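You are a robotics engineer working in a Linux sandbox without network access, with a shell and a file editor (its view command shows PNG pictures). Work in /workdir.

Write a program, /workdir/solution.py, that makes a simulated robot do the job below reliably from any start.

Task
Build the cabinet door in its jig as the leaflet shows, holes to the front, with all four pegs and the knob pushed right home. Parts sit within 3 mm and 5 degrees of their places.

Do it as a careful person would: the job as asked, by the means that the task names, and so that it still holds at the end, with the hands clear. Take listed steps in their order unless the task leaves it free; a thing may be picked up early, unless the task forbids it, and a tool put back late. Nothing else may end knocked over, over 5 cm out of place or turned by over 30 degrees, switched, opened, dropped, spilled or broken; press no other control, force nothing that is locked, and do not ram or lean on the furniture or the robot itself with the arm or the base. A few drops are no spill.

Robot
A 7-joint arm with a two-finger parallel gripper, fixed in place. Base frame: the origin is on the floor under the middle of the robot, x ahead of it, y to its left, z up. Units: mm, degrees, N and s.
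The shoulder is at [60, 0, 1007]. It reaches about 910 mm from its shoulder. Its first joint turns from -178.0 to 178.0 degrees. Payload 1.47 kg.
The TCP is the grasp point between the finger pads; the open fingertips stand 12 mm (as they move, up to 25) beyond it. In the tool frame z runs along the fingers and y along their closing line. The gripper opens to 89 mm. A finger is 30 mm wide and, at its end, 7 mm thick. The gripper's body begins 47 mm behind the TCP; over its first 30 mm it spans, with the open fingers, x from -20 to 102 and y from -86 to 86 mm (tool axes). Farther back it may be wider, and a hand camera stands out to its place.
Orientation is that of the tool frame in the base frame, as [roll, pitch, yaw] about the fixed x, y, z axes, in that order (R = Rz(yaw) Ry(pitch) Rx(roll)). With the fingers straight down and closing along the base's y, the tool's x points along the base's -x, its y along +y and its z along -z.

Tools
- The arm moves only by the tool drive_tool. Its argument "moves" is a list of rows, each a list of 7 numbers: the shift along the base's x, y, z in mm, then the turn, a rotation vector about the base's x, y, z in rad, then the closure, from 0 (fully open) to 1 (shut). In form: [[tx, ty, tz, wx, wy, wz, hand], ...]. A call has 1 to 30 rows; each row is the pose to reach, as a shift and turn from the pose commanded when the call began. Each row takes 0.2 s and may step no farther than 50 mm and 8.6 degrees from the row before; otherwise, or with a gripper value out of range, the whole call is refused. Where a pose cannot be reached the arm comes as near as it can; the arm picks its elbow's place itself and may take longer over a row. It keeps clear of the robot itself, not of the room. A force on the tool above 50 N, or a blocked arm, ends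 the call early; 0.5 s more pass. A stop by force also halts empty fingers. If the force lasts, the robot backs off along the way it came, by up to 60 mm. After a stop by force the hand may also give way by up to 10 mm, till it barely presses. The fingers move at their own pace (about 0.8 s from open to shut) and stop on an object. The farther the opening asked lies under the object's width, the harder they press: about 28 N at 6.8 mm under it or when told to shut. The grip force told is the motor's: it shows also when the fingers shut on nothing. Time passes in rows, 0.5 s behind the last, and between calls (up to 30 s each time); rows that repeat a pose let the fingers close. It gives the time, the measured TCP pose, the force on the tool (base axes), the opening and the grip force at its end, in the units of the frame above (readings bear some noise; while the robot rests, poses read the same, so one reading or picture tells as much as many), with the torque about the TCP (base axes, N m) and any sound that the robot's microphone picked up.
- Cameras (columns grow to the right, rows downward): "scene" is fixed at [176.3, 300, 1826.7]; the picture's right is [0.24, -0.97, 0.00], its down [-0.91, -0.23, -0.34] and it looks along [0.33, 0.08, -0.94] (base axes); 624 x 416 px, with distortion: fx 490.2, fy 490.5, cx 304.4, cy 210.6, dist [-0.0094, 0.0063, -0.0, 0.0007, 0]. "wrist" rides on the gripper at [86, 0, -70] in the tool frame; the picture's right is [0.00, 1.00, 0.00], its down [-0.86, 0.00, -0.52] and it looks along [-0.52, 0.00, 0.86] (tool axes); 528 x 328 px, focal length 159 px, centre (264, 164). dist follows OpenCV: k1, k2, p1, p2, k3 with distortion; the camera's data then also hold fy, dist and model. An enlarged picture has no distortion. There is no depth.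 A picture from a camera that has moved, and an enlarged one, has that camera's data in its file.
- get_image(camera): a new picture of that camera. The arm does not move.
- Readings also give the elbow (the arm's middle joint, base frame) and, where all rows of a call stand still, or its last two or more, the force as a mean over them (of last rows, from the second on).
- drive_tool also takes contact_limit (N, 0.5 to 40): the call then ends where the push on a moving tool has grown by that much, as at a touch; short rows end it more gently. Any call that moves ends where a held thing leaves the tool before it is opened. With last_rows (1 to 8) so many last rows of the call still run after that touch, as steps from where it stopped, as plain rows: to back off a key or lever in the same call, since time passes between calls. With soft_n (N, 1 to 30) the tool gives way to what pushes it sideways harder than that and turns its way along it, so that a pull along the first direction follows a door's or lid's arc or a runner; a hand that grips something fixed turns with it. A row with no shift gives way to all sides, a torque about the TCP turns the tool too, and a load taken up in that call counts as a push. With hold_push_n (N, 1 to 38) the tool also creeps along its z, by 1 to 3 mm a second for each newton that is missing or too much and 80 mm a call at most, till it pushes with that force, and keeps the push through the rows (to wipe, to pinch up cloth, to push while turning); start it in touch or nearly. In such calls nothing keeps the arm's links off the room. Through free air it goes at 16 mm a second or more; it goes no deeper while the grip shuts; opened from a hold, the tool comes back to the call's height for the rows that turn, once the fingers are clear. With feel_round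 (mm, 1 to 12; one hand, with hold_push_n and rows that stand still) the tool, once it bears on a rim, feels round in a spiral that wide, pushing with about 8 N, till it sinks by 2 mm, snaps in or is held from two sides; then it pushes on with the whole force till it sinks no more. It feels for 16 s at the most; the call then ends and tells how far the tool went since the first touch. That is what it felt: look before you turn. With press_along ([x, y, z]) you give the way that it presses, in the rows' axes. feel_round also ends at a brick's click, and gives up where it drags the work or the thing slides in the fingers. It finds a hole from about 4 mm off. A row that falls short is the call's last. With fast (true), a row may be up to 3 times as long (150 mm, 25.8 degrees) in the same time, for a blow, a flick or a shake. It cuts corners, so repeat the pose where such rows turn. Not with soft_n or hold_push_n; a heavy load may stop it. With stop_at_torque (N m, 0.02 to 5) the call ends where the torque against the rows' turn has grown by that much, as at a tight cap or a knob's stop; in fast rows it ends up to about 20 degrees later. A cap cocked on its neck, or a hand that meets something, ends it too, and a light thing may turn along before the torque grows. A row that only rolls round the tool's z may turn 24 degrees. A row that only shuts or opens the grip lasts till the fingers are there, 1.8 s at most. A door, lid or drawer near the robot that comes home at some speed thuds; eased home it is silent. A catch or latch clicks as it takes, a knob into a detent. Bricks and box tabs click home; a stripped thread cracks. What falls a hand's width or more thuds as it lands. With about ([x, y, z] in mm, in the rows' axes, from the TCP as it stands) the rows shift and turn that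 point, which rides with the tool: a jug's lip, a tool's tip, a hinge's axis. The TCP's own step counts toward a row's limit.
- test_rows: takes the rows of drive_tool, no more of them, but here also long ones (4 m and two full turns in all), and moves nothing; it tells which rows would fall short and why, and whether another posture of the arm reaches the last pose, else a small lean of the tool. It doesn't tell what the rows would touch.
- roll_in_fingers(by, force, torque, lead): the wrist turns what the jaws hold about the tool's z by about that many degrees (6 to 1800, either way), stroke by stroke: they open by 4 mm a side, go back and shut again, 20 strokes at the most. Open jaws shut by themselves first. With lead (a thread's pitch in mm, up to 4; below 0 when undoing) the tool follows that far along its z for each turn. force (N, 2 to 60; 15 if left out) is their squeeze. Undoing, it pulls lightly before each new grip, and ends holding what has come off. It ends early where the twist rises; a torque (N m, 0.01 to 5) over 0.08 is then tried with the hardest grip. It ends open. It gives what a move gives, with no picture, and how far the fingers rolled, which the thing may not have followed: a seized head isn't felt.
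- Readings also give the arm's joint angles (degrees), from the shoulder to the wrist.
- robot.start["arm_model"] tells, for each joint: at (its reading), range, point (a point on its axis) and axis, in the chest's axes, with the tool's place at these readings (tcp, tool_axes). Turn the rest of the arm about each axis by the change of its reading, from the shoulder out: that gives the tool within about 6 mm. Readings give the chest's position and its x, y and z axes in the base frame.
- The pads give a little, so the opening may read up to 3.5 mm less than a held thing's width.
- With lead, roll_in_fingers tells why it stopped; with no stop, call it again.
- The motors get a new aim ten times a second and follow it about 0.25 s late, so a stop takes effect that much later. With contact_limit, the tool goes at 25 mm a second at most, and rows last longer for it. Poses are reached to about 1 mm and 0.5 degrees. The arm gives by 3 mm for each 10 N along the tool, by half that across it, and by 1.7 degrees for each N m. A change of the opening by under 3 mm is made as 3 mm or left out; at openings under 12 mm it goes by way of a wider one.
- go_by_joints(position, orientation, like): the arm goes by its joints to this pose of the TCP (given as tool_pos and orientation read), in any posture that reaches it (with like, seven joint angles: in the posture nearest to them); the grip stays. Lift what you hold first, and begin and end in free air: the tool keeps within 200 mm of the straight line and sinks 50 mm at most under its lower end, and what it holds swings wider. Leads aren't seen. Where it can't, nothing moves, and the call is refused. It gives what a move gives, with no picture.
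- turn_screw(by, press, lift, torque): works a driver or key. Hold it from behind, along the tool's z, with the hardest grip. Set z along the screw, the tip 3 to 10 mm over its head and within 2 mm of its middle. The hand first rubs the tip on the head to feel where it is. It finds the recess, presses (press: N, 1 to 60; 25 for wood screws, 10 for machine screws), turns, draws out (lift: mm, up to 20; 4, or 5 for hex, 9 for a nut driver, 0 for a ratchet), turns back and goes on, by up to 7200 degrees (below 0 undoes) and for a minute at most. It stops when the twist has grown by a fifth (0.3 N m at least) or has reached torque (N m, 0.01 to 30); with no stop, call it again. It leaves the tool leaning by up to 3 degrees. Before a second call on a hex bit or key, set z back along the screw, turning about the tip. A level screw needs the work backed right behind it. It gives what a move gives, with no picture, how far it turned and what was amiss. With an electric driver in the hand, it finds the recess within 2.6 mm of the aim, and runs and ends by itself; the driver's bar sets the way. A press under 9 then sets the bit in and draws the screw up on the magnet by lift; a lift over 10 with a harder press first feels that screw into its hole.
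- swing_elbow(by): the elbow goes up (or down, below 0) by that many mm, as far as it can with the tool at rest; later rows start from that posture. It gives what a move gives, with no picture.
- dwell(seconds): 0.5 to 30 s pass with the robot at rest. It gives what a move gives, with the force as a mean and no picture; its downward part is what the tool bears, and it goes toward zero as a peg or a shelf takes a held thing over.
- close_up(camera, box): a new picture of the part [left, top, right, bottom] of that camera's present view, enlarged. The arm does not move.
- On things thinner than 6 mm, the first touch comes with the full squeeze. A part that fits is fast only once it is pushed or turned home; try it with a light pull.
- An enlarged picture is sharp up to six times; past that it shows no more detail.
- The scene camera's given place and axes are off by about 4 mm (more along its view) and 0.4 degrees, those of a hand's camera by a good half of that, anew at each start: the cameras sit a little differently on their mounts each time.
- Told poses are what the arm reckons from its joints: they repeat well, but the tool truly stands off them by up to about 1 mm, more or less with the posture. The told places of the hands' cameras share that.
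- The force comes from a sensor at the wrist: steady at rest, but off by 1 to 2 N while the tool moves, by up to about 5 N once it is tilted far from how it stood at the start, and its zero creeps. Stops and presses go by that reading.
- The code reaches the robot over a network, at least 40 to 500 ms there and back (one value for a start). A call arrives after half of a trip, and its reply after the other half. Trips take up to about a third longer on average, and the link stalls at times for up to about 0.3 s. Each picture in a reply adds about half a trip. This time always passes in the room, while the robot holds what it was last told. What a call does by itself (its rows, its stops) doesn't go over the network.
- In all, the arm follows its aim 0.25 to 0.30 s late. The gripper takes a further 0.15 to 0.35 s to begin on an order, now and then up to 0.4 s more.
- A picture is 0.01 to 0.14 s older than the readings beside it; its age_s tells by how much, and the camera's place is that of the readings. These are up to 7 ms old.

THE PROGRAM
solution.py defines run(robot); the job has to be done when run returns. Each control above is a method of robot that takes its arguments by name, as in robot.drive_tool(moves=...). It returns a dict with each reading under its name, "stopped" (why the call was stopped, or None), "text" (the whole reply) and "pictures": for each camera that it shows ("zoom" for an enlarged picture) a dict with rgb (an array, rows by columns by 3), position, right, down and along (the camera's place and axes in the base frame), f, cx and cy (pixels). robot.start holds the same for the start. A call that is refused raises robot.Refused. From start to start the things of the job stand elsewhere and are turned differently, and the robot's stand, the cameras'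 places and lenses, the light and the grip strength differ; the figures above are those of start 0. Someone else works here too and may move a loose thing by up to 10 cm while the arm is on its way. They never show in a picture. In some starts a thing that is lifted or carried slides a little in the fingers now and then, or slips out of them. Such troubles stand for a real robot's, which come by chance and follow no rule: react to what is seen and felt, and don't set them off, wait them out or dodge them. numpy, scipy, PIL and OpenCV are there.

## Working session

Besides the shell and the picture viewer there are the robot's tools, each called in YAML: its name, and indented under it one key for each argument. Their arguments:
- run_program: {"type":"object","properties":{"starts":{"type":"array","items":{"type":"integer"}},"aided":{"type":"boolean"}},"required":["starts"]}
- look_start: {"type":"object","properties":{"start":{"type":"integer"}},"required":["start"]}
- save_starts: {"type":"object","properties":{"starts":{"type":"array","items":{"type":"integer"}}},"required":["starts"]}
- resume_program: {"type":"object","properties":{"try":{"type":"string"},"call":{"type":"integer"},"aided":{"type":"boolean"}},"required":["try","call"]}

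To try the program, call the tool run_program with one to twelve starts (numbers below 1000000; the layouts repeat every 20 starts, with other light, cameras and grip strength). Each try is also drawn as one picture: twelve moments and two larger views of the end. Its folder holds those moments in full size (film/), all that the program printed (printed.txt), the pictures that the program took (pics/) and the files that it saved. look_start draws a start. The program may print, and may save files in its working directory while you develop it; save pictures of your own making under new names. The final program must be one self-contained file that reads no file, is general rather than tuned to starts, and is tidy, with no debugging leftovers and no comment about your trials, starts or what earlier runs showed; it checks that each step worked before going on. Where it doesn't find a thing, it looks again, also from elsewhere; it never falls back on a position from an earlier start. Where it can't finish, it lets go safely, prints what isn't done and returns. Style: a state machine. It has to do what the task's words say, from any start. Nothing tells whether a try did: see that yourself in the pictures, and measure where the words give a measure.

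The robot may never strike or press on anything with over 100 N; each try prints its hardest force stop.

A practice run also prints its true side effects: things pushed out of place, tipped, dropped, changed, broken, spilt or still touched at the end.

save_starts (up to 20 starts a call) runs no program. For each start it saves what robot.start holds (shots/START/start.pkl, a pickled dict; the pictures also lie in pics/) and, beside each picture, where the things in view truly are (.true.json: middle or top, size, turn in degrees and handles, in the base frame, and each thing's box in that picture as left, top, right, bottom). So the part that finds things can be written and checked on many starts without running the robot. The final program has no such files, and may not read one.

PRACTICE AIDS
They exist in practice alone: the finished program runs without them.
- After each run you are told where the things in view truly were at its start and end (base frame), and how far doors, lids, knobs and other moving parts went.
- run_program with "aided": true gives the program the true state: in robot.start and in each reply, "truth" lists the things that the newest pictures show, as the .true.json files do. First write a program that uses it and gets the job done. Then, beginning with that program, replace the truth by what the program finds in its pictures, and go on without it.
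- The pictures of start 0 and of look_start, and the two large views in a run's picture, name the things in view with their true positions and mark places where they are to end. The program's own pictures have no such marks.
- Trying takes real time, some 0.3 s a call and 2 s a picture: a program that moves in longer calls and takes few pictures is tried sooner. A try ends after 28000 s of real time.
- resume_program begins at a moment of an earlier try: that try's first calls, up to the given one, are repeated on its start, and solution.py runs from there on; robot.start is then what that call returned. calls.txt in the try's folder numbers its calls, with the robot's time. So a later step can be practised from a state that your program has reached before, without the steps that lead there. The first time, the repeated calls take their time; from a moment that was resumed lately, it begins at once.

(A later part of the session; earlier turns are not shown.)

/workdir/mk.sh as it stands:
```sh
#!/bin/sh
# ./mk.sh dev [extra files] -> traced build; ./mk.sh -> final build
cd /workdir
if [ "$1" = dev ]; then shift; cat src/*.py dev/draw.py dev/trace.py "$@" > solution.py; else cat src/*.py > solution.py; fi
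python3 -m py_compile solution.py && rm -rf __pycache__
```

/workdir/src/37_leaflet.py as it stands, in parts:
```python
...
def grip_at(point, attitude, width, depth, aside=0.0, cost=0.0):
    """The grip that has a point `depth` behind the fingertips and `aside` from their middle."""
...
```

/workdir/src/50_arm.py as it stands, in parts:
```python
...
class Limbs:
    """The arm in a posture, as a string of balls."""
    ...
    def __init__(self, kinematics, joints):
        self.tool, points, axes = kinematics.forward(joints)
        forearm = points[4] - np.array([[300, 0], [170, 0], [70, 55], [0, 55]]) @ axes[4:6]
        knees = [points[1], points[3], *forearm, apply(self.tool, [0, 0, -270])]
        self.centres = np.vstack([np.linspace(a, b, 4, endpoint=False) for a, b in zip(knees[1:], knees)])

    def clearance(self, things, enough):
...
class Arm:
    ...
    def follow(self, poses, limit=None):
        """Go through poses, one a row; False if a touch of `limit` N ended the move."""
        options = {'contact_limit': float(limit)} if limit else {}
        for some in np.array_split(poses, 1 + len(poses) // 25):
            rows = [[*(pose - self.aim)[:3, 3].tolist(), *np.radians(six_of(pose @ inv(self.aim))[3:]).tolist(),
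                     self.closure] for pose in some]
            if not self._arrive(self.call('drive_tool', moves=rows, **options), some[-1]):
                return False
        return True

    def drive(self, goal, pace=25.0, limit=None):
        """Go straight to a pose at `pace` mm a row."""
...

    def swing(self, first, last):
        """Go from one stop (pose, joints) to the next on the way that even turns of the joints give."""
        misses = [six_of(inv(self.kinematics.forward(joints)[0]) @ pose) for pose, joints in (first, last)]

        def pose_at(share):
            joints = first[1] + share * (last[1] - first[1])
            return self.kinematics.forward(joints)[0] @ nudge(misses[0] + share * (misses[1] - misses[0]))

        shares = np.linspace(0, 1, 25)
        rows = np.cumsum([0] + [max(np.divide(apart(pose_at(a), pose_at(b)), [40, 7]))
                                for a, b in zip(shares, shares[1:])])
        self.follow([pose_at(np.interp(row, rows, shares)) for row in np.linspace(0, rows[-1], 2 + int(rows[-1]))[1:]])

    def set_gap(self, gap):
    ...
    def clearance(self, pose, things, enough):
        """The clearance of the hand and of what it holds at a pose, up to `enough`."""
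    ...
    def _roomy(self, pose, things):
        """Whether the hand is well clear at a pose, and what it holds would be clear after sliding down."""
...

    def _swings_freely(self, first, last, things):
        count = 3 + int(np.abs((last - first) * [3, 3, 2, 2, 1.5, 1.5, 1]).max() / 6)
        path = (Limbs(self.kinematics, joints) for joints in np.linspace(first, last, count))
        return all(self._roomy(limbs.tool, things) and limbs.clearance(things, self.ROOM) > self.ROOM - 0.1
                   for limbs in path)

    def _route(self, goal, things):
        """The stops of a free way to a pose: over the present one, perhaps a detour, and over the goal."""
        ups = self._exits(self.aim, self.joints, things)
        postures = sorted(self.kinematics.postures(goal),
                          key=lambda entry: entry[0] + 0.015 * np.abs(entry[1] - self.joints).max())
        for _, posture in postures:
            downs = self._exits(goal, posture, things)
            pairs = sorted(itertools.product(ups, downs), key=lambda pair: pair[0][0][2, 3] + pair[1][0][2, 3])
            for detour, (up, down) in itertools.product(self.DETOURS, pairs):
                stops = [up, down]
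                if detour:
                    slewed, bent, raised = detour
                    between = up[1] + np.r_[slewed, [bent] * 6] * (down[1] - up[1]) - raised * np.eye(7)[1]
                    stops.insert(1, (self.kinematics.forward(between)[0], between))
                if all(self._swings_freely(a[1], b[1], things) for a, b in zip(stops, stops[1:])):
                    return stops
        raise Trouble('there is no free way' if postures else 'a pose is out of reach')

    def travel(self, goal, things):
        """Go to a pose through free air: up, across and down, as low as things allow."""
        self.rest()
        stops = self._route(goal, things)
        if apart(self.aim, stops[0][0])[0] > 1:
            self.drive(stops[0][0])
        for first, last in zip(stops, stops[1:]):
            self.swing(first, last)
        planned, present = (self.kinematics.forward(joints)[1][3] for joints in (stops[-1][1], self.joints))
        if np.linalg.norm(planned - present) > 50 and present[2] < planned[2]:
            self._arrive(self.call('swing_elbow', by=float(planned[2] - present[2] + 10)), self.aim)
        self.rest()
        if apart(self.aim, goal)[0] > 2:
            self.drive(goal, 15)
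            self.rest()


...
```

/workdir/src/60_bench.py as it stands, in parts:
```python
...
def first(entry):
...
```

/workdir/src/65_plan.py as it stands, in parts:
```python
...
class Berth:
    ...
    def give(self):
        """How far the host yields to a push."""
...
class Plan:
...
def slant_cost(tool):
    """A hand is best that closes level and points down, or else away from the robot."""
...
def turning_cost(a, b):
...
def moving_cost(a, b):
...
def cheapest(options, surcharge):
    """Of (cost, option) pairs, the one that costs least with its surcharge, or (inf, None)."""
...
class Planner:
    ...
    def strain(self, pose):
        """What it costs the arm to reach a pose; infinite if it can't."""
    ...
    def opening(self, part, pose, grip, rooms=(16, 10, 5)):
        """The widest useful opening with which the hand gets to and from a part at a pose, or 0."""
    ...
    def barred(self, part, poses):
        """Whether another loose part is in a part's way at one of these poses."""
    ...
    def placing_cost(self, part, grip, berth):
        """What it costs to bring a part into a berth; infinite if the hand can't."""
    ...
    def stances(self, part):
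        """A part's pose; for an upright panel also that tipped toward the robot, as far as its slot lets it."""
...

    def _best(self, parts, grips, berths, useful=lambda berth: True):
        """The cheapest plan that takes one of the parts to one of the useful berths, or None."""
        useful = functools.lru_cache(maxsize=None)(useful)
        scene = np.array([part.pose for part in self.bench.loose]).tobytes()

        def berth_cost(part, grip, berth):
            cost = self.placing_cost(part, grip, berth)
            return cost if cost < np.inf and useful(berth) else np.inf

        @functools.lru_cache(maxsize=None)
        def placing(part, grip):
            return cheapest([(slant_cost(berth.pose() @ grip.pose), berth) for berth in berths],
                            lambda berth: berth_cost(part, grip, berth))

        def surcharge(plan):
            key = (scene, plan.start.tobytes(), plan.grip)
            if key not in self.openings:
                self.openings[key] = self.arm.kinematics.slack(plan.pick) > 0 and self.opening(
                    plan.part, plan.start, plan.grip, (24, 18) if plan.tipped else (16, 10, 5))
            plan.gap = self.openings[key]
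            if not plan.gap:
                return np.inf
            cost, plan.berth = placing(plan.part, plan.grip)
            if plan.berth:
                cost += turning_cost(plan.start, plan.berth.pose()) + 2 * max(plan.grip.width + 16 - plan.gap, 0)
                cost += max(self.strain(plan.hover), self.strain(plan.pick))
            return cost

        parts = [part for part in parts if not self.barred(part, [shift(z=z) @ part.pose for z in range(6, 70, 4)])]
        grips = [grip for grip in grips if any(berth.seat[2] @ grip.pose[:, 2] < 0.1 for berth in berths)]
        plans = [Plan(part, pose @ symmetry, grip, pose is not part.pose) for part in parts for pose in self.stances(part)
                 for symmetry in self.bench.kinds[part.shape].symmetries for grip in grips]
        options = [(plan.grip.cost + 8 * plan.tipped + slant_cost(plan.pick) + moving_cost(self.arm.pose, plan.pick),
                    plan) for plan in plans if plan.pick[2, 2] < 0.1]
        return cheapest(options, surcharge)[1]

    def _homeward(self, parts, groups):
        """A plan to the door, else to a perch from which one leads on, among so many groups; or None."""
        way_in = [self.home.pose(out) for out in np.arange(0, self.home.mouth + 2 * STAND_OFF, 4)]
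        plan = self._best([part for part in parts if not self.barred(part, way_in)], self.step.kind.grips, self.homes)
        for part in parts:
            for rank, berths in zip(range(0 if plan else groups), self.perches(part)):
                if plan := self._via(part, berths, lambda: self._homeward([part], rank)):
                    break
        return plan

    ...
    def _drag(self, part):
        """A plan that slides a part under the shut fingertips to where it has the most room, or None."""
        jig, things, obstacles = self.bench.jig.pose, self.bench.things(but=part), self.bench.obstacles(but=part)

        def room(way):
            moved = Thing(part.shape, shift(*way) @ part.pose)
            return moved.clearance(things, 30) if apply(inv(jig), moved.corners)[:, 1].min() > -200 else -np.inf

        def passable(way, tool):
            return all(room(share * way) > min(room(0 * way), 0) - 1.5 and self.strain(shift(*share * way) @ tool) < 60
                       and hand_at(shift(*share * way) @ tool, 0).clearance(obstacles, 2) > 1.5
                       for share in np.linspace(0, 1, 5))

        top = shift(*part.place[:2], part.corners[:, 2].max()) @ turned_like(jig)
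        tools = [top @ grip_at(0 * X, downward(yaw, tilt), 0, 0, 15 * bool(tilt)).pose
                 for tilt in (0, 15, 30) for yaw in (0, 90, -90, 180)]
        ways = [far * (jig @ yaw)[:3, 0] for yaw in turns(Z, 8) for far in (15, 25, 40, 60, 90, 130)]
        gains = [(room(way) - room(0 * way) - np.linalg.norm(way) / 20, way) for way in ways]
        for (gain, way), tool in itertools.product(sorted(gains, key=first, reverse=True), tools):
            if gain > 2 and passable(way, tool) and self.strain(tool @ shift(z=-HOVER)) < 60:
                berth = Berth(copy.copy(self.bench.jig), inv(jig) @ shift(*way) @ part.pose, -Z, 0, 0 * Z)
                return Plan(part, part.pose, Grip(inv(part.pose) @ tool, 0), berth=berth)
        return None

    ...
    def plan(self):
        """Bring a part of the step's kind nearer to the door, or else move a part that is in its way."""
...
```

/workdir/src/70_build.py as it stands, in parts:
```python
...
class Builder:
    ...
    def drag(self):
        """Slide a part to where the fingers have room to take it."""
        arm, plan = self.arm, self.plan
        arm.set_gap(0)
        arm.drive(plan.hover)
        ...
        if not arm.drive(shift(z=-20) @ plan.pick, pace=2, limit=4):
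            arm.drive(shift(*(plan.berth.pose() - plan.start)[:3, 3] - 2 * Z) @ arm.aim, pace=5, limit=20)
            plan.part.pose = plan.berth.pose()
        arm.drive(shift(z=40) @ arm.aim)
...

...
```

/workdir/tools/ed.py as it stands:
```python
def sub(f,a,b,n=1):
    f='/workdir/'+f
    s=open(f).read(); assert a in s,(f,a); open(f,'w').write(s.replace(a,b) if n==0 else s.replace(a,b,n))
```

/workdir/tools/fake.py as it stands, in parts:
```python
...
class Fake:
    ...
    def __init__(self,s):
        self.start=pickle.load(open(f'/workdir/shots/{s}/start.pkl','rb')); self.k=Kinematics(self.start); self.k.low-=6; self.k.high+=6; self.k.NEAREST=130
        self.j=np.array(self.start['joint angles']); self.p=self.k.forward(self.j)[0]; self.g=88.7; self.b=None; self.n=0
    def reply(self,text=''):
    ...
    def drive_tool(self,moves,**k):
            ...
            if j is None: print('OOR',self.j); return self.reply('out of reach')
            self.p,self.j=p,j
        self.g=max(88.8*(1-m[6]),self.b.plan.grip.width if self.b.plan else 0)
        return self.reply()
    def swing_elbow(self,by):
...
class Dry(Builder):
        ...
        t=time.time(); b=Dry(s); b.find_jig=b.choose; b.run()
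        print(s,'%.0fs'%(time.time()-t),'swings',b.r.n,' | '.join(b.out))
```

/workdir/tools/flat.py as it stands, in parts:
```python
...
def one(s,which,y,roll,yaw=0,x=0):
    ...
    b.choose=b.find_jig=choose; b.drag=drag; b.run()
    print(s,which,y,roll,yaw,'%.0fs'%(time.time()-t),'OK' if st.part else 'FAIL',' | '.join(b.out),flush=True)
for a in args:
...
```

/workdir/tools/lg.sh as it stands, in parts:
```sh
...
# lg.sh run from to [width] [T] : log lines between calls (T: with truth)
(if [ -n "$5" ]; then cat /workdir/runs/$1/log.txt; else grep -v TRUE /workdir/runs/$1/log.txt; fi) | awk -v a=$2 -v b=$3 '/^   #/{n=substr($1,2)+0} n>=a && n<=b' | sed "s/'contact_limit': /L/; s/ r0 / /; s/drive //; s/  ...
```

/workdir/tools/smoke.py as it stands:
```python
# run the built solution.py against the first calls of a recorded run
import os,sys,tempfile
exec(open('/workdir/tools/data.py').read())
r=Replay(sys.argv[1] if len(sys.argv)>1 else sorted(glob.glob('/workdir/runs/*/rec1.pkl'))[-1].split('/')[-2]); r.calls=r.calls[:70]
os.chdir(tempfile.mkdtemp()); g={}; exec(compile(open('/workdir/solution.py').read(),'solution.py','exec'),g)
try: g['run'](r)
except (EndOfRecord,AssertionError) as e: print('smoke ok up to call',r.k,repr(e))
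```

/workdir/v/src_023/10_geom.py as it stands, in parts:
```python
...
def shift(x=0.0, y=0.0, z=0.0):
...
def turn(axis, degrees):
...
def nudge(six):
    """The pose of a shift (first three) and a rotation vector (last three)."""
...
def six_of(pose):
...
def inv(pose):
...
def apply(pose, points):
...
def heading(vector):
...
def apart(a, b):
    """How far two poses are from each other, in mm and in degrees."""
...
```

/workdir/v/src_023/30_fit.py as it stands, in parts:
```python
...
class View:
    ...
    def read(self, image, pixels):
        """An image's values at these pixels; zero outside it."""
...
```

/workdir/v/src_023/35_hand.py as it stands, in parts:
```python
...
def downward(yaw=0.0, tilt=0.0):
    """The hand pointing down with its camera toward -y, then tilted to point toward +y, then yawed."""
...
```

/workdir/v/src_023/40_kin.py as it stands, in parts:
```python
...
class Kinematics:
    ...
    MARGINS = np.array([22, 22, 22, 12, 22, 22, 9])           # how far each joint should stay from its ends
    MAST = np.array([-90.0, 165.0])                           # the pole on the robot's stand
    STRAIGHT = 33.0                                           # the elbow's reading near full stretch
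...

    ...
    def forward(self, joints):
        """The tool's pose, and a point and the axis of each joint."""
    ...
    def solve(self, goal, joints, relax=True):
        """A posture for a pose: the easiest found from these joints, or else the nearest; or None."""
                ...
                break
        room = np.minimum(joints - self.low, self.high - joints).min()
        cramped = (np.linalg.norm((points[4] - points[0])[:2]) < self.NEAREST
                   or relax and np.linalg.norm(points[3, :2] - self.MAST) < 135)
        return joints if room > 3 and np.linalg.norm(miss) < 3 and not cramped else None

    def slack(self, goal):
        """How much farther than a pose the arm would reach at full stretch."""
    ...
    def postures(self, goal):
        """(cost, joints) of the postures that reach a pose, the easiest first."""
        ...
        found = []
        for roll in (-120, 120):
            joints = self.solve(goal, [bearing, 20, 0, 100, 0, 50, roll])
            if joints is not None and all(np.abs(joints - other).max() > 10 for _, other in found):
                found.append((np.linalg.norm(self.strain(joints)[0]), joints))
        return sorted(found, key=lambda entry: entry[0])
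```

View /workdir/runs/024_start3/film.png

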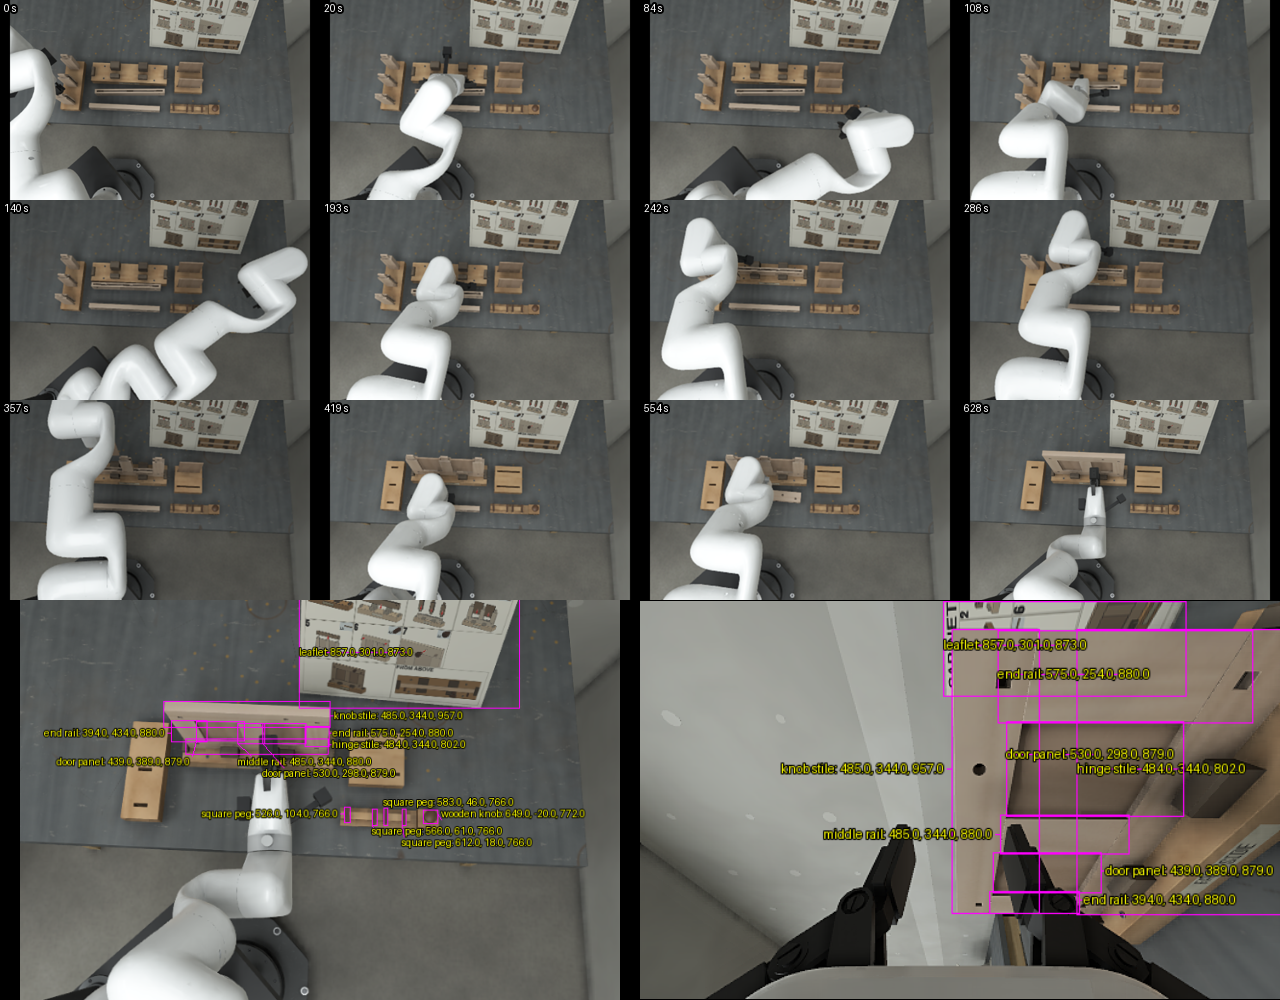

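```bash
cd /workdir && sed -n 365,470p runs/024_start3/log.txt | sed "s/'contact_limit': /L/; s/ r0 / /; s/drive //; s/  */ /g; s/\[ /[/g; s/ \]/]/g; s/stopped in row/row/; s/; the commanded pose is now.*//" | cut -c1-190; python3 tools/smoke.py 024_start3
```

```text
== trace_slip knob stile cpu 133 
 #248 t436 n1 [0. 0. 0.] -> [6.9 -80.9 82.4] F [1 1 0] gap 12.7 
 #249 t439 n3 [0.7 -28.7 40.9] {L25.0} -> [7.3 -109.6 124.3] F [1 1 1] gap 12.7 
== look_around knob stile cpu 133 
 #250 t441 n4 [0. 0. 85.] -> [7.6 -109.6 208.5] F [1 1 0] gap 12.7 
 #251 t445 n18 [32.9 -10.4 101.1] r92 -> [39.8 -120.2 309.5] F [1 0 0] gap 12.7 
 #252 t447 n1 [0. 0. 0.] -> [40.1 -120. 309.8] F [1 1 0] gap 88.7 
 #256 t449 n4 [-40. 140. 10.1] r25 -> [-0.1 19.5 320.2] F [0 0 1] gap 88.7 
 #259 t454 n19 [-120. -249.9 -65.1] r131 -> [-120.2 -229.7 254.8] F [0 0 0] gap 88.7 
 #262 t460 n19 [173.5 59.2 7.4] r131 -> [53.6 -170.2 262.5] F [0 0 0] gap 88.7 
 #263 t464 n19 [246.6 -59.3 -7.4] r131 -> [300.3 -229.9 255.] F [0 0 0] gap 88.7 
 M033 stock 6 mounts [array([0.2, -0.1, 4. , 0.1, -0. , -0.1]), array([3.5, 5.3, -6.2, 0.2, -0.4, -0.2])] 
 found KNOB_STILE 0.78 [7. -73. 9. -90. -0. 0.] err [-0.2 -0.4 0.4]
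== approach knob stile cpu 159 
 #268 t497 n1 [0. 0. 0.] -> [300.5 -229.9 254.2] F [0 0 0] gap 0.0 
 #269 t500 n10 [-295.9 141.9 -126.3] r54 -> [4.3 -88.2 128.5] F [0 0 1] gap 0.0 
 #270 t501 n2 [3.1 14.7 -25.] -> [7.7 -73. 103.5] F [0 0 0] gap 0.0 
 M034 confirm True 66/ 65 KNOB_STILE at [7.3 -73.6 9.4] d [-0. -0.3 0.1] [-0.4 -0.1 -0.] err [-0.2 -0.7 0.4]
== drag knob stile cpu 200 
 #272 t521 n1 [-0.1 -0.3 -0.2] -> [7.8 -73.2 103.2] F [0 0 0] gap 0.0 
 #273 t523 n3 [0. 0. -50.] {L6.0} -> [7.6 -73.9 53.] F [0 0 0] gap 0.0 
 #274 t526 n16 [0. 0. -30.] {L4.0} -> [7.7 -73.7 43.3] F [0 0 0] gap 0.0 row 8: touch 
 #275 t528 n9 [-28.3 -28.3 -2.] {L20.0} -> [-20. -101.5 43.3] F [2 0 4] gap 0.0 
 TRUE knob stile [-8. -89.9 9.] y-3 t0
 #276 t529 n2 [0. 0. 40.] -> [-21. -101.7 81.7] F [0 0 0] gap 0.0 
== approach knob stile cpu 200 
 #277 t554 n1 [0. 0. 25.] -> [-20.8 -102.1 106.2] F [0 0 0] gap 0.0 
 #278 t558 n13 [42.1 -0.2 -18.] r90 -> [20.8 -101.9 88.] F [0 0 0] gap 0.0 
 M035 confirm True 1/ 4 69/ 71 0/ 0/ 45 51/ 41 KNOB_STILE at [-7.7 -90.5 9.7] d [13.2 11.4 0.3] [-0.1 -0.1 -2.8] err [0.3 -0.6 0.7]
== grasp knob stile cpu 243 grip w45 c45 gap 61 [0. 0. -1.] HOME
 #280 t578 n1 [0. 0. 0.] -> [20.9 -102.3 87.8] F [0 0 0] gap 61.1 
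 #281 t579 n1 [13.2 9.4 0.7] r3 -> [34.8 -92.5 89.1] F [0 0 0] gap 61.1 
 #282 t582 n3 [0.1 0. -60.] {L8.0} -> [34.4 -92.5 28.9] F [0 0 0] gap 61.1 
 #283 t584 n1 [0. 0. 0.] -> [34.4 -92.7 28.9] F [0 -1 1] gap 45.0 
 TRUE knob stile [-8. -91.3 10.] y-3 t0
 #284 t586 n2 [0. 0. 35.] {L38.0} -> [34.2 -92.6 63.7] F [0 0 -1] gap 45.0 
 TRUE knob stile [-8.7 -90.6 44.] y-3 t0
== carry knob stile cpu 243 
 #285 t599 n5 [0. 0. 125.] -> [34.5 -93.2 189.2] F [0 0 -1] gap 45.0 
 TRUE knob stile [-8. -91.3 170.] y-3 t0
 #286 t602 n13 [351.7 -330.1 -0.] r63 -> [385.7 -423.1 188.9] F [0 0 -1] gap 45.0 
 TRUE knob stile [368.4 -383.8 170.] y-66 t0
 #287 t606 n13 [-137.6 -462.3 -0.] r63 -> [248.2 -885.4 188.8] F [0 0 -1] gap 45.0 
 TRUE knob stile [274.7 -852.7 166.] y-130 t3
 #288 t610 n16 [179.8 543.8 -42.9] r79 -> [427.8 -340.9 146.7] F [0 0 -1] gap 45.0 
 TRUE knob stile [415. -297.5 130.] y-58 t33
 #289 t614 n15 [-386.1 271.8 276.5] r76 -> [41.9 -69.8 421.8] F [1 0 0] gap 45.0 
 TRUE knob stile [-0.2 -45.4 422.] y-4 t89
 #290 t615 swing -> [42.4 -69.8 422.2] F [1 0 0] gap 45.0 [11 -35 16 146 141 32 -46]
 TRUE knob stile [0.5 -46.1 422.] y-4 t89
 #291 t618 n12 [-0.1 0.1 -169.9] -> [42.6 -68.8 252.] F [1 1 0] gap 45.0 
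 TRUE knob stile [0.5 -44.7 252.] y-4 t89
 M036 sight 0.83 KNOB_STILE at [1. -45.1 251.6] d [0.4 4.5 -0.5] [-0.4 -0.1 -3.9] err [0.6 -0.5 -0.4] host [-0.1 0.7 -0.3 0. 0. 0.] proud 34.4
== fit knob stile cpu 255 
 #294 t621 n2 [0.9 48.9 0.1] r4 {L6.0} -> [42.7 -20.7 252.2] F [1 0 0] gap 45.0 
 TRUE knob stile [-1. 0.6 252.] y0 t89
 M037 sight 0.85 KNOB_STILE at [0. 0.7 251.4] d [0.4 0.4 -0.4] [-0.1 0.1 0.1] err [1. 0.1 -0.6] host [0.1 0.3 -0.3 -0.2 -0. -0.] proud 34.2
 #297 t623 n1 [-0.3 0.1 0.5] {L6.0} -> [43. -19.8 252.9] F [1 0 0] gap 45.0 
 TRUE knob stile [-0.3 1.3 253.] y0 t89
 #298 t625 n1 [0. -0.1 -17.] {L6.0} -> [42.8 -20.4 236.2] F [1 0 0] gap 45.0 
 TRUE knob stile [-1. 0.6 236.] y0 t89
== release knob stile cpu 256 
 #299 t626 n1 [0. 0. 0.] -> [42.7 -20.2 236.1] F [2 0 0] gap 55.5 
 TRUE door panel [63.4 2.7 140.] y0 t88
 TRUE door panel [-64.6 2. 140.] y0 t89
 TRUE end rail [-128.3 1.9 140.] y0 t89
 TRUE end rail [127. 2.8 140.] y-180 t91
 TRUE knob stile [-1.7 5.5 229.] y0 t86
 TRUE middle rail [-0.3 2.7 140.] y0 t89
 #300 t628 n5 [4. -59.9 -0.3] -> [46.7 -80.4 235.7] F [1 0 2] gap 55.2 
 TRUE door panel [63.4 1.3 139.] y0 t90
 TRUE end rail [-128.3 0.5 140.] y0 t90
 TRUE knob stile [0.4 0.6 217.] y0 t90
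== check knob stile cpu 256 
 TRUE knob stile [-0.3 1.3 217.] y0 t90
 TRUE door panel [64.1 0.6 139.] y0 t90
 M038 sight 0.86 KNOB_STILE at [0.5 0.9 216.4] d [0.5 -0.1 -0.7] [0.6 -0.1 0.] err [0. 0.3 -0.6] host [0.1 -0. -0.4 -0.3 -0. -0.] proud -0.7
carry: own release
smoke ok up to call 70 EndOfRecord()
```

```bash
cd /workdir
export OMP_NUM_THREADS=1; python3 - <<'EOF'
__name__='x'
exec(open('/workdir/tools/fake.py').read())
for s in (3,2,0,12,6):
    b=Dry(s); J=b.bench.jig.pose; k=b.arm.kinematics
    if s==3: print(k.low,k.high,k.at, k.wrist)
    for flip in (0,180):
      for yaw in (0,18,-18):
        tool=J@shift(42,-69,252)@turn(Z,yaw)@turn(Y,90+flip)@downward(0,90)
        bearing = heading(apply(tool, [0, 0, -200]) - k.points[0])
        out=[(round(c),j.round().astype(int).tolist()) for c,j in k.postures(tool)]
        alt=[]
        for j5 in (-150,150):
            for roll in (-120,120):
                j=k.solve(tool,[bearing,0,0,120,j5,40,roll])
                if j is not None: alt.append((round(np.linalg.norm(k.strain(j)[0])),j.round().astype(int).tolist()))
        if yaw==0 or s==3: print(s,flip,yaw,round(bearing),out,'ALT',sorted(alt)[:2])
EOF
```

```text
[-175. -116. -175.   33. -175.  -95. -175.] [175. 118. 175. 181. 175. 178. 175.] [  63.26   -9.98    0.96  106.31    0.17   83.7  -115.82] [  33.09  -68.37 -246.77]
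3 0 0 25 [(71, [31, -13, -6, 159, 156, 57, 102])] ALT [(71, [31, -13, -6, 159, 156, 57, 102])]
3 0 18 15 [(57, [16, -7, -3, 154, 125, 69, 116])] ALT [(57, [16, -7, -3, 154, 125, 69, 116]), (91, [112, 107, -81, 160, -161, 110, -166])]
3 0 -18 37 [(39, [110, 70, -79, 161, 9, -77, -23])] ALT [(85, [23, -15, 16, 159, -166, 55, 86])]
3 180 0 25 [(32, [-38, 43, 63, 159, -23, -75, 55])] ALT [(71, [30, -13, -5, 159, 156, 57, -78])]
3 180 18 15 [(41, [108, -95, -90, 160, 7, -26, -10]), (57, [16, -7, -3, 154, 125, 69, -63])] ALT [(57, [17, -7, -5, 154, 125, 69, -64]), (82, [106, -102, -99, 139, -146, 4, 131])]
3 180 -18 37 [(45, [-68, -79, 98, 161, 7, -76, 167]), (85, [22, -15, 16, 159, -166, 55, -94])] ALT [(85, [22, -15, 16, 159, -166, 55, -94])]
2 0 0 33 [(51, [133, -78, -98, 172, -9, -80, -167]), (81, [50, -29, -20, 169, 163, 51, 91])] ALT [(81, [50, -29, -20, 169, 163, 51, 91])]
2 180 0 33 [(43, [-48, 89, 85, 172, -6, -79, 1])] ALT [(81, [49, -29, -19, 169, 163, 51, -88])]
0 0 0 45 [(24, [42, 29, 3, 141, 0, -79, -91])] ALT []
0 180 0 45 [(24, [43, 29, 2, 141, 0, -79, 89])] ALT []
12 0 0 23 [(69, [18, 6, 6, 137, 153, 56, 105])] ALT [(69, [20, 6, 3, 137, 153, 56, 105]), (106, [110, 106, -88, 141, -171, 75, -168])]
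12 180 0 23 [(19, [8, 33, 13, 134, -27, -74, 91]), (105, [110, 105, -88, 141, -171, 76, 10])] ALT [(69, [20, 6, 3, 137, 153, 56, -75]), (105, [110, 105, -88, 141, -171, 76, 10])]
6 0 0 45 [] ALT []
6 180 0 45 [] ALT []
```

```bash
cd /workdir && python3 - <<'EOF'
exec(open('/workdir/tools/ed.py').read())
f='src/40_kin.py'
sub(f,'''                break
        room = np.minimum(joints - self.low, self.high - joints).min()
        cramped = (np.linalg.norm((points[4] - points[0])[:2]) < self.NEAREST
                   or relax and np.linalg.norm(points[3, :2] - self.MAST) < 135)
        return joints if room > 3 and np.linalg.norm(miss) < 3 and not cramped else None
''','''                break
        by_mast = relax and np.linalg.norm(points[3, :2] - self.MAST) < 135
        return joints if np.linalg.norm(miss) < 3 and self.allows(joints, points) and not by_mast else None

    def allows(self, joints, points):
        room = np.minimum(joints - self.low, self.high - joints).min()
        return room > 3 and np.linalg.norm((points[4] - points[0])[:2]) > self.NEAREST

    def way(self, first, last, count, straight):
        """The postures from one to another by even turns; if `straight`, amended to keep the TCP on its line."""
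        line = np.linspace(*(self.forward(joints)[0][:3, 3] for joints in (first, last)), count)
        for joints, place in zip(np.linspace(first, last, count), line):
            for _ in range(5 * straight):
                pose, points, axes = self.forward(joints)
                slopes = np.radians(np.cross(axes, pose[:3, 3] - points)).T * self.AMENDS
                miss = place - pose[:3, 3]
                joints = joints + self.AMENDS * (slopes.T @ np.linalg.solve(slopes @ slopes.T + np.eye(3), miss))
                if np.linalg.norm(miss) < 10:
                    break
            yield joints
''')
sub(f,'''    MAST = np.array''','''    AMENDS = np.array([1, 1, 0, 1, 0, 0.7, 0])                # how readily each joint departs from an even turn
    MAST = np.array''')
sub(f,'''        for roll in (-120, 120):
            joints = self.solve(goal, [bearing, 20, 0, 100, 0, 50, roll])
            if joints is not None and all(np.abs(joints - other).max() > 10 for _, other in found):
                found.append((np.linalg.norm(self.strain(joints)[0]), joints))
''','''        wrists = [(0, 50)] if goal[2, 2] < -0.4 else [(0, -60), (130, 55), (-130, 55)]
        for wrist, roll in itertools.product(wrists, (-120, 120)):
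            joints = self.solve(goal, [bearing, 20 if wrist == (0, 50) else 0, 0, 100 if wrist == (0, 50) else 140, *wrist, roll])
            if joints is None or abs(joints[2]) > 55 or abs(joints[0] - bearing) > 60:
                continue
            if all(np.abs(joints - other).max() > 10 for _, other in found):
                found.append((np.linalg.norm(self.strain(joints)[0]), joints))
''')
sub(f,'''        wrists = [(0, 50)] if goal[2, 2] < -0.4 else [(0, -60), (130, 55), (-130, 55)]
        for wrist, roll in itertools.product(wrists, (-120, 120)):
            joints = self.solve(goal, [bearing, 20 if wrist == (0, 50) else 0, 0, 100 if wrist == (0, 50) else 140, *wrist, roll])
''','''        for seed, roll in itertools.product(self.SEEDS[:1] if goal[2, 2] < -0.4 else self.SEEDS, (-120, 120)):
            joints = self.solve(goal, [bearing, *seed, roll])
''')
sub(f,'''    MAST = np.array''','''    # The middle joints' readings from which postures are sought; the last two turn the wrist over, for a level hand.
    SEEDS = [(20, 0, 100, 0, 50), (0, 0, 140, 130, 55), (0, 0, 140, -130, 55)]
    MAST = np.array''')
f='src/50_arm.py'
sub(f,'''        self.centres = np.vstack''','''        self.allowed = kinematics.allows(joints, points)
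        self.centres = np.vstack''')
sub(f,'''    def swing(self, first, last):
        """Go from one stop (pose, joints) to the next on the way that even turns of the joints give."""
        misses = [six_of(inv(self.kinematics.forward(joints)[0]) @ pose) for pose, joints in (first, last)]

        def pose_at(share):
            joints = first[1] + share * (last[1] - first[1])
            return self.kinematics.forward(joints)[0] @ nudge(misses[0] + share * (misses[1] - misses[0]))

        shares = np.linspace(0, 1, 25)
        rows = np.cumsum([0] + [max(np.divide(apart(pose_at(a), pose_at(b)), [40, 7]))
                                for a, b in zip(shares, shares[1:])])
        self.follow([pose_at(np.interp(row, rows, shares)) for row in np.linspace(0, rows[-1], 2 + int(rows[-1]))[1:]])
''','''    def swing(self, first, last, straight):
        """Go from one stop (pose, joints) to the next, so that the joints come to stand as it says."""
        misses = [six_of(inv(self.kinematics.forward(joints)[0]) @ pose) for pose, joints in (first, last)]
        poses = [self.kinematics.forward(joints)[0] @ nudge(miss) for joints, miss in
                 zip(self.kinematics.way(first[1], last[1], 300, straight), np.linspace(*misses, 300))]
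        rows = np.cumsum([0] + [max(np.divide(apart(a, b), [38, 6.8])) for a, b in zip(poses, poses[1:])])
        chosen = np.searchsorted(rows, np.linspace(0, rows[-1], 2 + int(rows[-1]))[1:-1])
        self.follow([*(poses[k] for k in chosen), last[0]])
''')
sub(f,'''    def _swings_freely(self, first, last, things):
        count = 3 + int(np.abs((last - first) * [3, 3, 2, 2, 1.5, 1.5, 1]).max() / 6)
        path = (Limbs(self.kinematics, joints) for joints in np.linspace(first, last, count))
        return all(self._roomy(limbs.tool, things) and limbs.clearance(things, self.ROOM) > self.ROOM - 0.1
                   for limbs in path)

    def _route(self, goal, things):
        """The stops of a free way to a pose: over the present one, perhaps a detour, and over the goal."""
''','''    def _swings_freely(self, first, last, straight, things):
        count = 3 + int(np.abs((last - first) * [3, 3, 2, 2, 1.5, 1.5, 1]).max() / 6)
        path = (Limbs(self.kinematics, joints) for joints in self.kinematics.way(first, last, count, straight))
        return all((limbs.allowed or not straight) and self._roomy(limbs.tool, things)
                   and limbs.clearance(things, self.ROOM) > self.ROOM - 0.1 for limbs in path)

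    def _route(self, goal, things):
        """A free way to a pose: its stops (over the present pose, perhaps a detour, over the goal), and if it is straight.

        What is held goes straight if it can, so as to stay over the bench."""
''')
sub(f,'''            for detour, (up, down) in itertools.product(self.DETOURS, pairs):
''','''            manners = [(None, True)] * bool(self.held) + [(detour, False) for detour in self.DETOURS]
            for (detour, straight), (up, down) in itertools.product(manners, pairs):
''')
sub(f,'''                if all(self._swings_freely(a[1], b[1], things) for a, b in zip(stops, stops[1:])):
                    return stops
''','''                if all(self._swings_freely(a[1], b[1], straight, things) for a, b in zip(stops, stops[1:])):
                    return stops, straight
''')
sub(f,"stops = self._route(goal, things)","stops, straight = self._route(goal, things)")
sub(f,"self.swing(first, last)","self.swing(first, last, straight)")
sub('src/70_build.py',"[:3, 3] - 2 * Z) @ arm.aim, pace=5, limit=20)","[:3, 3] - 5 * Z) @ arm.aim, pace=5, limit=25)")
sub('src/70_build.py',"""            arm.drive(shift(*(plan.berth.pose() - plan.start)[:3, 3] - 5 * Z) @ arm.aim, pace=5, limit=25)
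""","""            arm.drive(shift(z=-5) @ arm.aim)
            arm.drive(shift(*(plan.berth.pose() - plan.start)[:3, 3]) @ arm.aim, pace=5, limit=20)
""")
sub('tools/fake.py',"            self.p,self.j=p,j\n","            self.p,self.j=p,j\n            if self.b.arm.held: self.low=min(self.low,(inv(self.b.bench.jig.pose)@p@self.b.arm.in_hand)[1,3])\n")
sub('tools/fake.py',"self.b=None; self.n=0","self.b=None; self.n=0; self.low=0")
sub('tools/flat.py',"'OK' if st.part else 'FAIL',","'OK' if st.part else 'FAIL','y%.0f'%b.r.low,")
sub('tools/fake.py',"'swings',b.r.n,","'rows',b.r.n,'y%.0f'%b.r.low,")
EOF
export OMP_NUM_THREADS=1; python3 -m cProfile -o /tmp/prof tools/flat.py 3,1,-70,90 | uniq | cut -c1-250; python3 -c "
import pstats; pstats.Stats('/tmp/prof').sort_stats('cumtime').print_stats(32)" | cut -c1-130 | tail -36
```

```text
3 1 -70 90 0 91s OK y-95 DRAG [  0. -25.   0.] tool [ 0.  0. -1.] | KNO c50 g16 18/0v>90/108 PERCH s0,8 | KNO c0 g16 0/0>0/-180 s0,0

   ncalls  tottime  percall  cumtime  percall filename:lineno(function)
    415/1    0.007    0.000   92.154   92.154 {built-in method builtins.exec}
        1    0.000    0.000   92.154   92.154 tools/flat.py:1(<module>)
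        1    0.000    0.000   91.552   91.552 tools/flat.py:5(one)
        1    0.000    0.000   90.657   90.657 /workdir/src/70_build.py:31(run)
        3    0.000    0.000   88.684   29.561 /workdir/src/70_build.py:109(approach)
        6    0.000    0.000   85.928   14.321 /workdir/src/65_plan.py:274(plan)
        6    0.001    0.000   85.928   14.321 /workdir/src/65_plan.py:265(_onward)
     12/8    0.014    0.001   85.698   10.712 /workdir/src/65_plan.py:219(_homeward)
    26/22    0.402    0.015   84.800    3.855 /workdir/src/65_plan.py:183(_best)
  4109/22    0.076    0.000   81.756    3.716 /workdir/src/65_plan.py:82(cheapest)
79443/79414    0.173    0.000   81.661    0.001 /workdir/src/65_plan.py:197(surcharge)
       14    0.033    0.002   73.263    5.233 /workdir/src/65_plan.py:236(_via)
4083/4054    0.029    0.000   59.040    0.015 /workdir/src/65_plan.py:192(placing)
9475/9446    0.006    0.000   58.759    0.006 /workdir/src/65_plan.py:195(<lambda>)
9475/9446    0.010    0.000   58.752    0.006 /workdir/src/65_plan.py:188(berth_cost)
     9476    0.047    0.000   57.620    0.006 /workdir/src/65_plan.py:140(placing_cost)
     2614    0.048    0.000   43.424    0.017 /workdir/src/65_plan.py:109(strain)
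     4794    2.826    0.001   43.319    0.009 /workdir/src/40_kin.py:46(solve)
     1069    0.034    0.000   42.722    0.040 /workdir/src/40_kin.py:85(postures)
      6/4    0.000    0.000   41.327   10.332 /workdir/src/65_plan.py:229(_leads_on)
        2    0.000    0.000   40.180   20.090 /workdir/src/65_plan.py:270(<lambda>)
    36841    1.967    0.000   39.453    0.001 /workdir/src/20_solids.py:133(clearance)
    26730    0.109    0.000   36.660    0.001 /workdir/src/65_plan.py:118(opening)
   530810    8.572    0.000   26.485    0.000 /workdir/src/20_solids.py:99(distance)
     4114    0.011    0.000   23.151    0.006 /workdir/src/65_plan.py:135(shortfall)
4229/4219    0.005    0.000   23.132    0.005 {built-in method builtins.next}
     4684    0.027    0.000   23.126    0.005 /workdir/src/65_plan.py:138(<genexpr>)
    89977    4.976    0.000   19.267    0.000 /workdir/src/40_kin.py:28(forward)
4728/4651    0.009    0.000   14.801    0.003 {built-in method builtins.all}
  2039884   13.199    0.000   13.199    0.000 {method 'reduce' of 'numpy.ufunc' objects}
     9482    0.032    0.000   12.133    0.001 /workdir/src/65_plan.py:126(<genexpr>)
   632263    2.098    0.000   11.745    0.000 /workdir/src/10_geom.py:27(turn)
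```

```bash
cd /workdir && python3 - <<'EOF'
exec(open('/workdir/tools/ed.py').read())
f='src/65_plan.py'
s=open('/workdir/'+f).read()
i=s.index('    def _best('); j=s.index('    def _homeward(')
s=s[:i]+'''    def _best(self, parts, grips, berths, useful=lambda berth: True):
        """The cheapest plan that takes one of the parts to one of the useful berths, or None."""
        useful = functools.lru_cache(maxsize=None)(useful)
        scene = np.array([part.pose for part in self.bench.loose]).tobytes()
        seats = [(berth.pose(), berth) for berth in berths]
        slants = {grip: [(slant_cost(seat @ grip.pose), berth) for seat, berth in seats if seat[2] @ grip.pose[:, 2] < 0.1]
                  for grip in grips}
        least = {grip: min(map(first, options)) for grip, options in slants.items() if options}

        def berth_cost(part, grip, berth):
            cost = self.placing_cost(part, grip, berth)
            return cost if cost < np.inf and useful(berth) else np.inf

        @functools.lru_cache(maxsize=None)
        def placing(part, grip):
            return cheapest(slants[grip], lambda berth: berth_cost(part, grip, berth))

        def surcharge(plan):
            key = (scene, plan.start.tobytes(), plan.grip)
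            if key not in self.openings:
                self.openings[key] = self.arm.kinematics.slack(plan.pick) > 0 and self.opening(
                    plan.part, plan.start, plan.grip, (24, 18) if plan.tipped else (16, 10, 5))
            plan.gap = self.openings[key]
            cost, plan.berth = placing(plan.part, plan.grip) if plan.gap else (np.inf, None)
            if plan.berth:
                cost += turning_cost(plan.start, plan.berth.pose()) + 2 * max(plan.grip.width + 16 - plan.gap, 0)
                cost += max(self.strain(plan.hover), self.strain(plan.pick)) - least[plan.grip]
            return cost

        parts = [part for part in parts if not self.barred(part, [shift(z=z) @ part.pose for z in range(6, 70, 4)])]
        starts = [(part, pose @ symmetry, pose is not part.pose) for part in parts for pose in self.stances(part)
                  for symmetry in self.bench.kinds[part.shape].symmetries]
        plans = [Plan(part, start, grip, tipped) for part, start, tipped in starts for grip in least
                 if start[2] @ grip.pose[:, 2] < 0.1]
        return cheapest([(plan.grip.cost + least[plan.grip] + 8 * plan.tipped + slant_cost(plan.pick)
                          + moving_cost(self.arm.pose, plan.pick), plan) for plan in plans], surcharge)[1]

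'''+s[j:]
open('/workdir/'+f,'w').write(s)
EOF
export OMP_NUM_THREADS=1; (timeout 560 python3 tools/flat.py 3,1,-70,90 2,0,-90,90 2,1,-100,90 2,1,-100,-90 6,0,-90,90 6,1,-100,90 6,1,-100,-90 10,0,-90,-90 10,1,-100,90 15,0,-80,90 15,1,-90,-90 > /tmp/o1 2>&1 & timeout 560 python3 tools/flat.py 0,0,-90,90 0,1,-100,90 12,0,-100,-90 12,1,-100,-90 7,0,-75,90 9,0,-80,-90 11,1,-130,90,20 13,1,-120,-90,-15 17,0,-70,90 18,1,-63,90 > /tmp/o2 2>&1; wait); cat /tmp/o1 /tmp/o2 | uniq | cut -c1-260
```

```text
3 1 -70 90 0 76s OK y-95 DRAG [  0. -25.   0.] tool [ 0.  0. -1.] | KNO c50 g16 18/0v>90/108 PERCH s0,8 | KNO c0 g16 0/0>0/-180 s0,0
2 0 -90 90 0 24s OK y-90 HIN c40 g16 18/-180v>79/71 PERCH s0,5 | HIN c0 g16 0/180>0/0 s0,0
2 1 -100 90 0 47s OK y-108 KNO c50 g16 36/-179^>90/53 PERCH s1,17 | KNO c0 g16 0/0>0/-180 s0,0
2 1 -100 -90 0 53s OK y-100 KNO c50 g16 36/180^>90/126 s1,16
6 0 -90 90 0 19s OK y-90 HIN c35 g16 18/-179^>79/71 PERCH s0,6 | HIN c0 g16 0/0>0/-180 s0,0
6 1 -100 90 0 44s OK y-107 KNO c50 g16 36/-179^>90/53 PERCH s2,15 | KNO c0 g16 0/0>0/-180 s0,0
6 1 -100 -90 0 43s OK y-131 KNO c50 g16 36/0^>90/53 s3,18
10 0 -90 -90 0 19s OK y-90 HIN c29 g16 0/-180>78/90 PERCH s0,4 | HIN c0 g16 0/-180>0/-180 s0,0
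10 1 -100 90 0 46s OK y-123 KNO c50 g16 36/0^>90/126 PERCH s2,9 | KNO c0 g16 0/180>0/0 s0,0
15 0 -80 90 0 18s OK y-80 HIN c29 g5 0/180>78/89 PERCH s0,6 | HIN c0 g16 0/0>0/-180 s0,0
15 1 -90 -90 0 40s OK y-90 KNO c45 g16 0/0>90/89 s0,27
0 0 -90 90 0 16s OK y-90 HIN c29 g16 0/180>78/89 PERCH s0,0 | HIN c0 g16 0/0>0/-180 s0,0
0 1 -100 90 0 26s OK y-113 KNO c45 g16 0/0>90/90 PERCH s0,3 | KNO c0 g16 0/180>0/0 s0,0
12 0 -100 -90 0 15s OK y-100 HIN c29 g16 0/180>78/90 PERCH s0,0 | HIN c0 g16 0/180>0/-180 s0,0
12 1 -100 -90 0 52s OK y-100 KNO c45 g16 0/0>90/89 s0,2
7 0 -75 90 0 77s OK y-155 KNO c5 g16 0/2>0/0 PERCH s0,0 | DRAG [-18. -18.   0.] tool [ 0.  0. -1.] | HIN c29 g16 0/180>78/89 PERCH s0,4 | HIN c0 g16 0/0>0/-180 s0,0
9 0 -80 -90 0 20s OK y-80 HIN c35 g5 18/0^>79/71 PERCH s0,3 | HIN c0 g16 0/0>0/0 s0,0
11 1 -130 90 20 48s OK y-130 KNO c50 g16 18/19^>90/108 PERCH s1,23 | KNO c0 g16 0/180>0/0 s0,0
13 1 -120 -90 -15 37s OK y-120 KNO c45 g16 0/165>90/90 s0,20
17 0 -70 90 0 40s OK y-81 DRAG [ 11. -11.   0.] tool [ 0.  0. -1.] | HIN c29 g5 0/0>78/90 PERCH s0,0 | HIN c0 g16 0/180>0/0 s0,0
approach: there is no way to grip the knob stile
RECOVER at knob stile [  39.57 -120.05  309.4 ]
18 1 -63 90 0 8s FAIL y0 
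```

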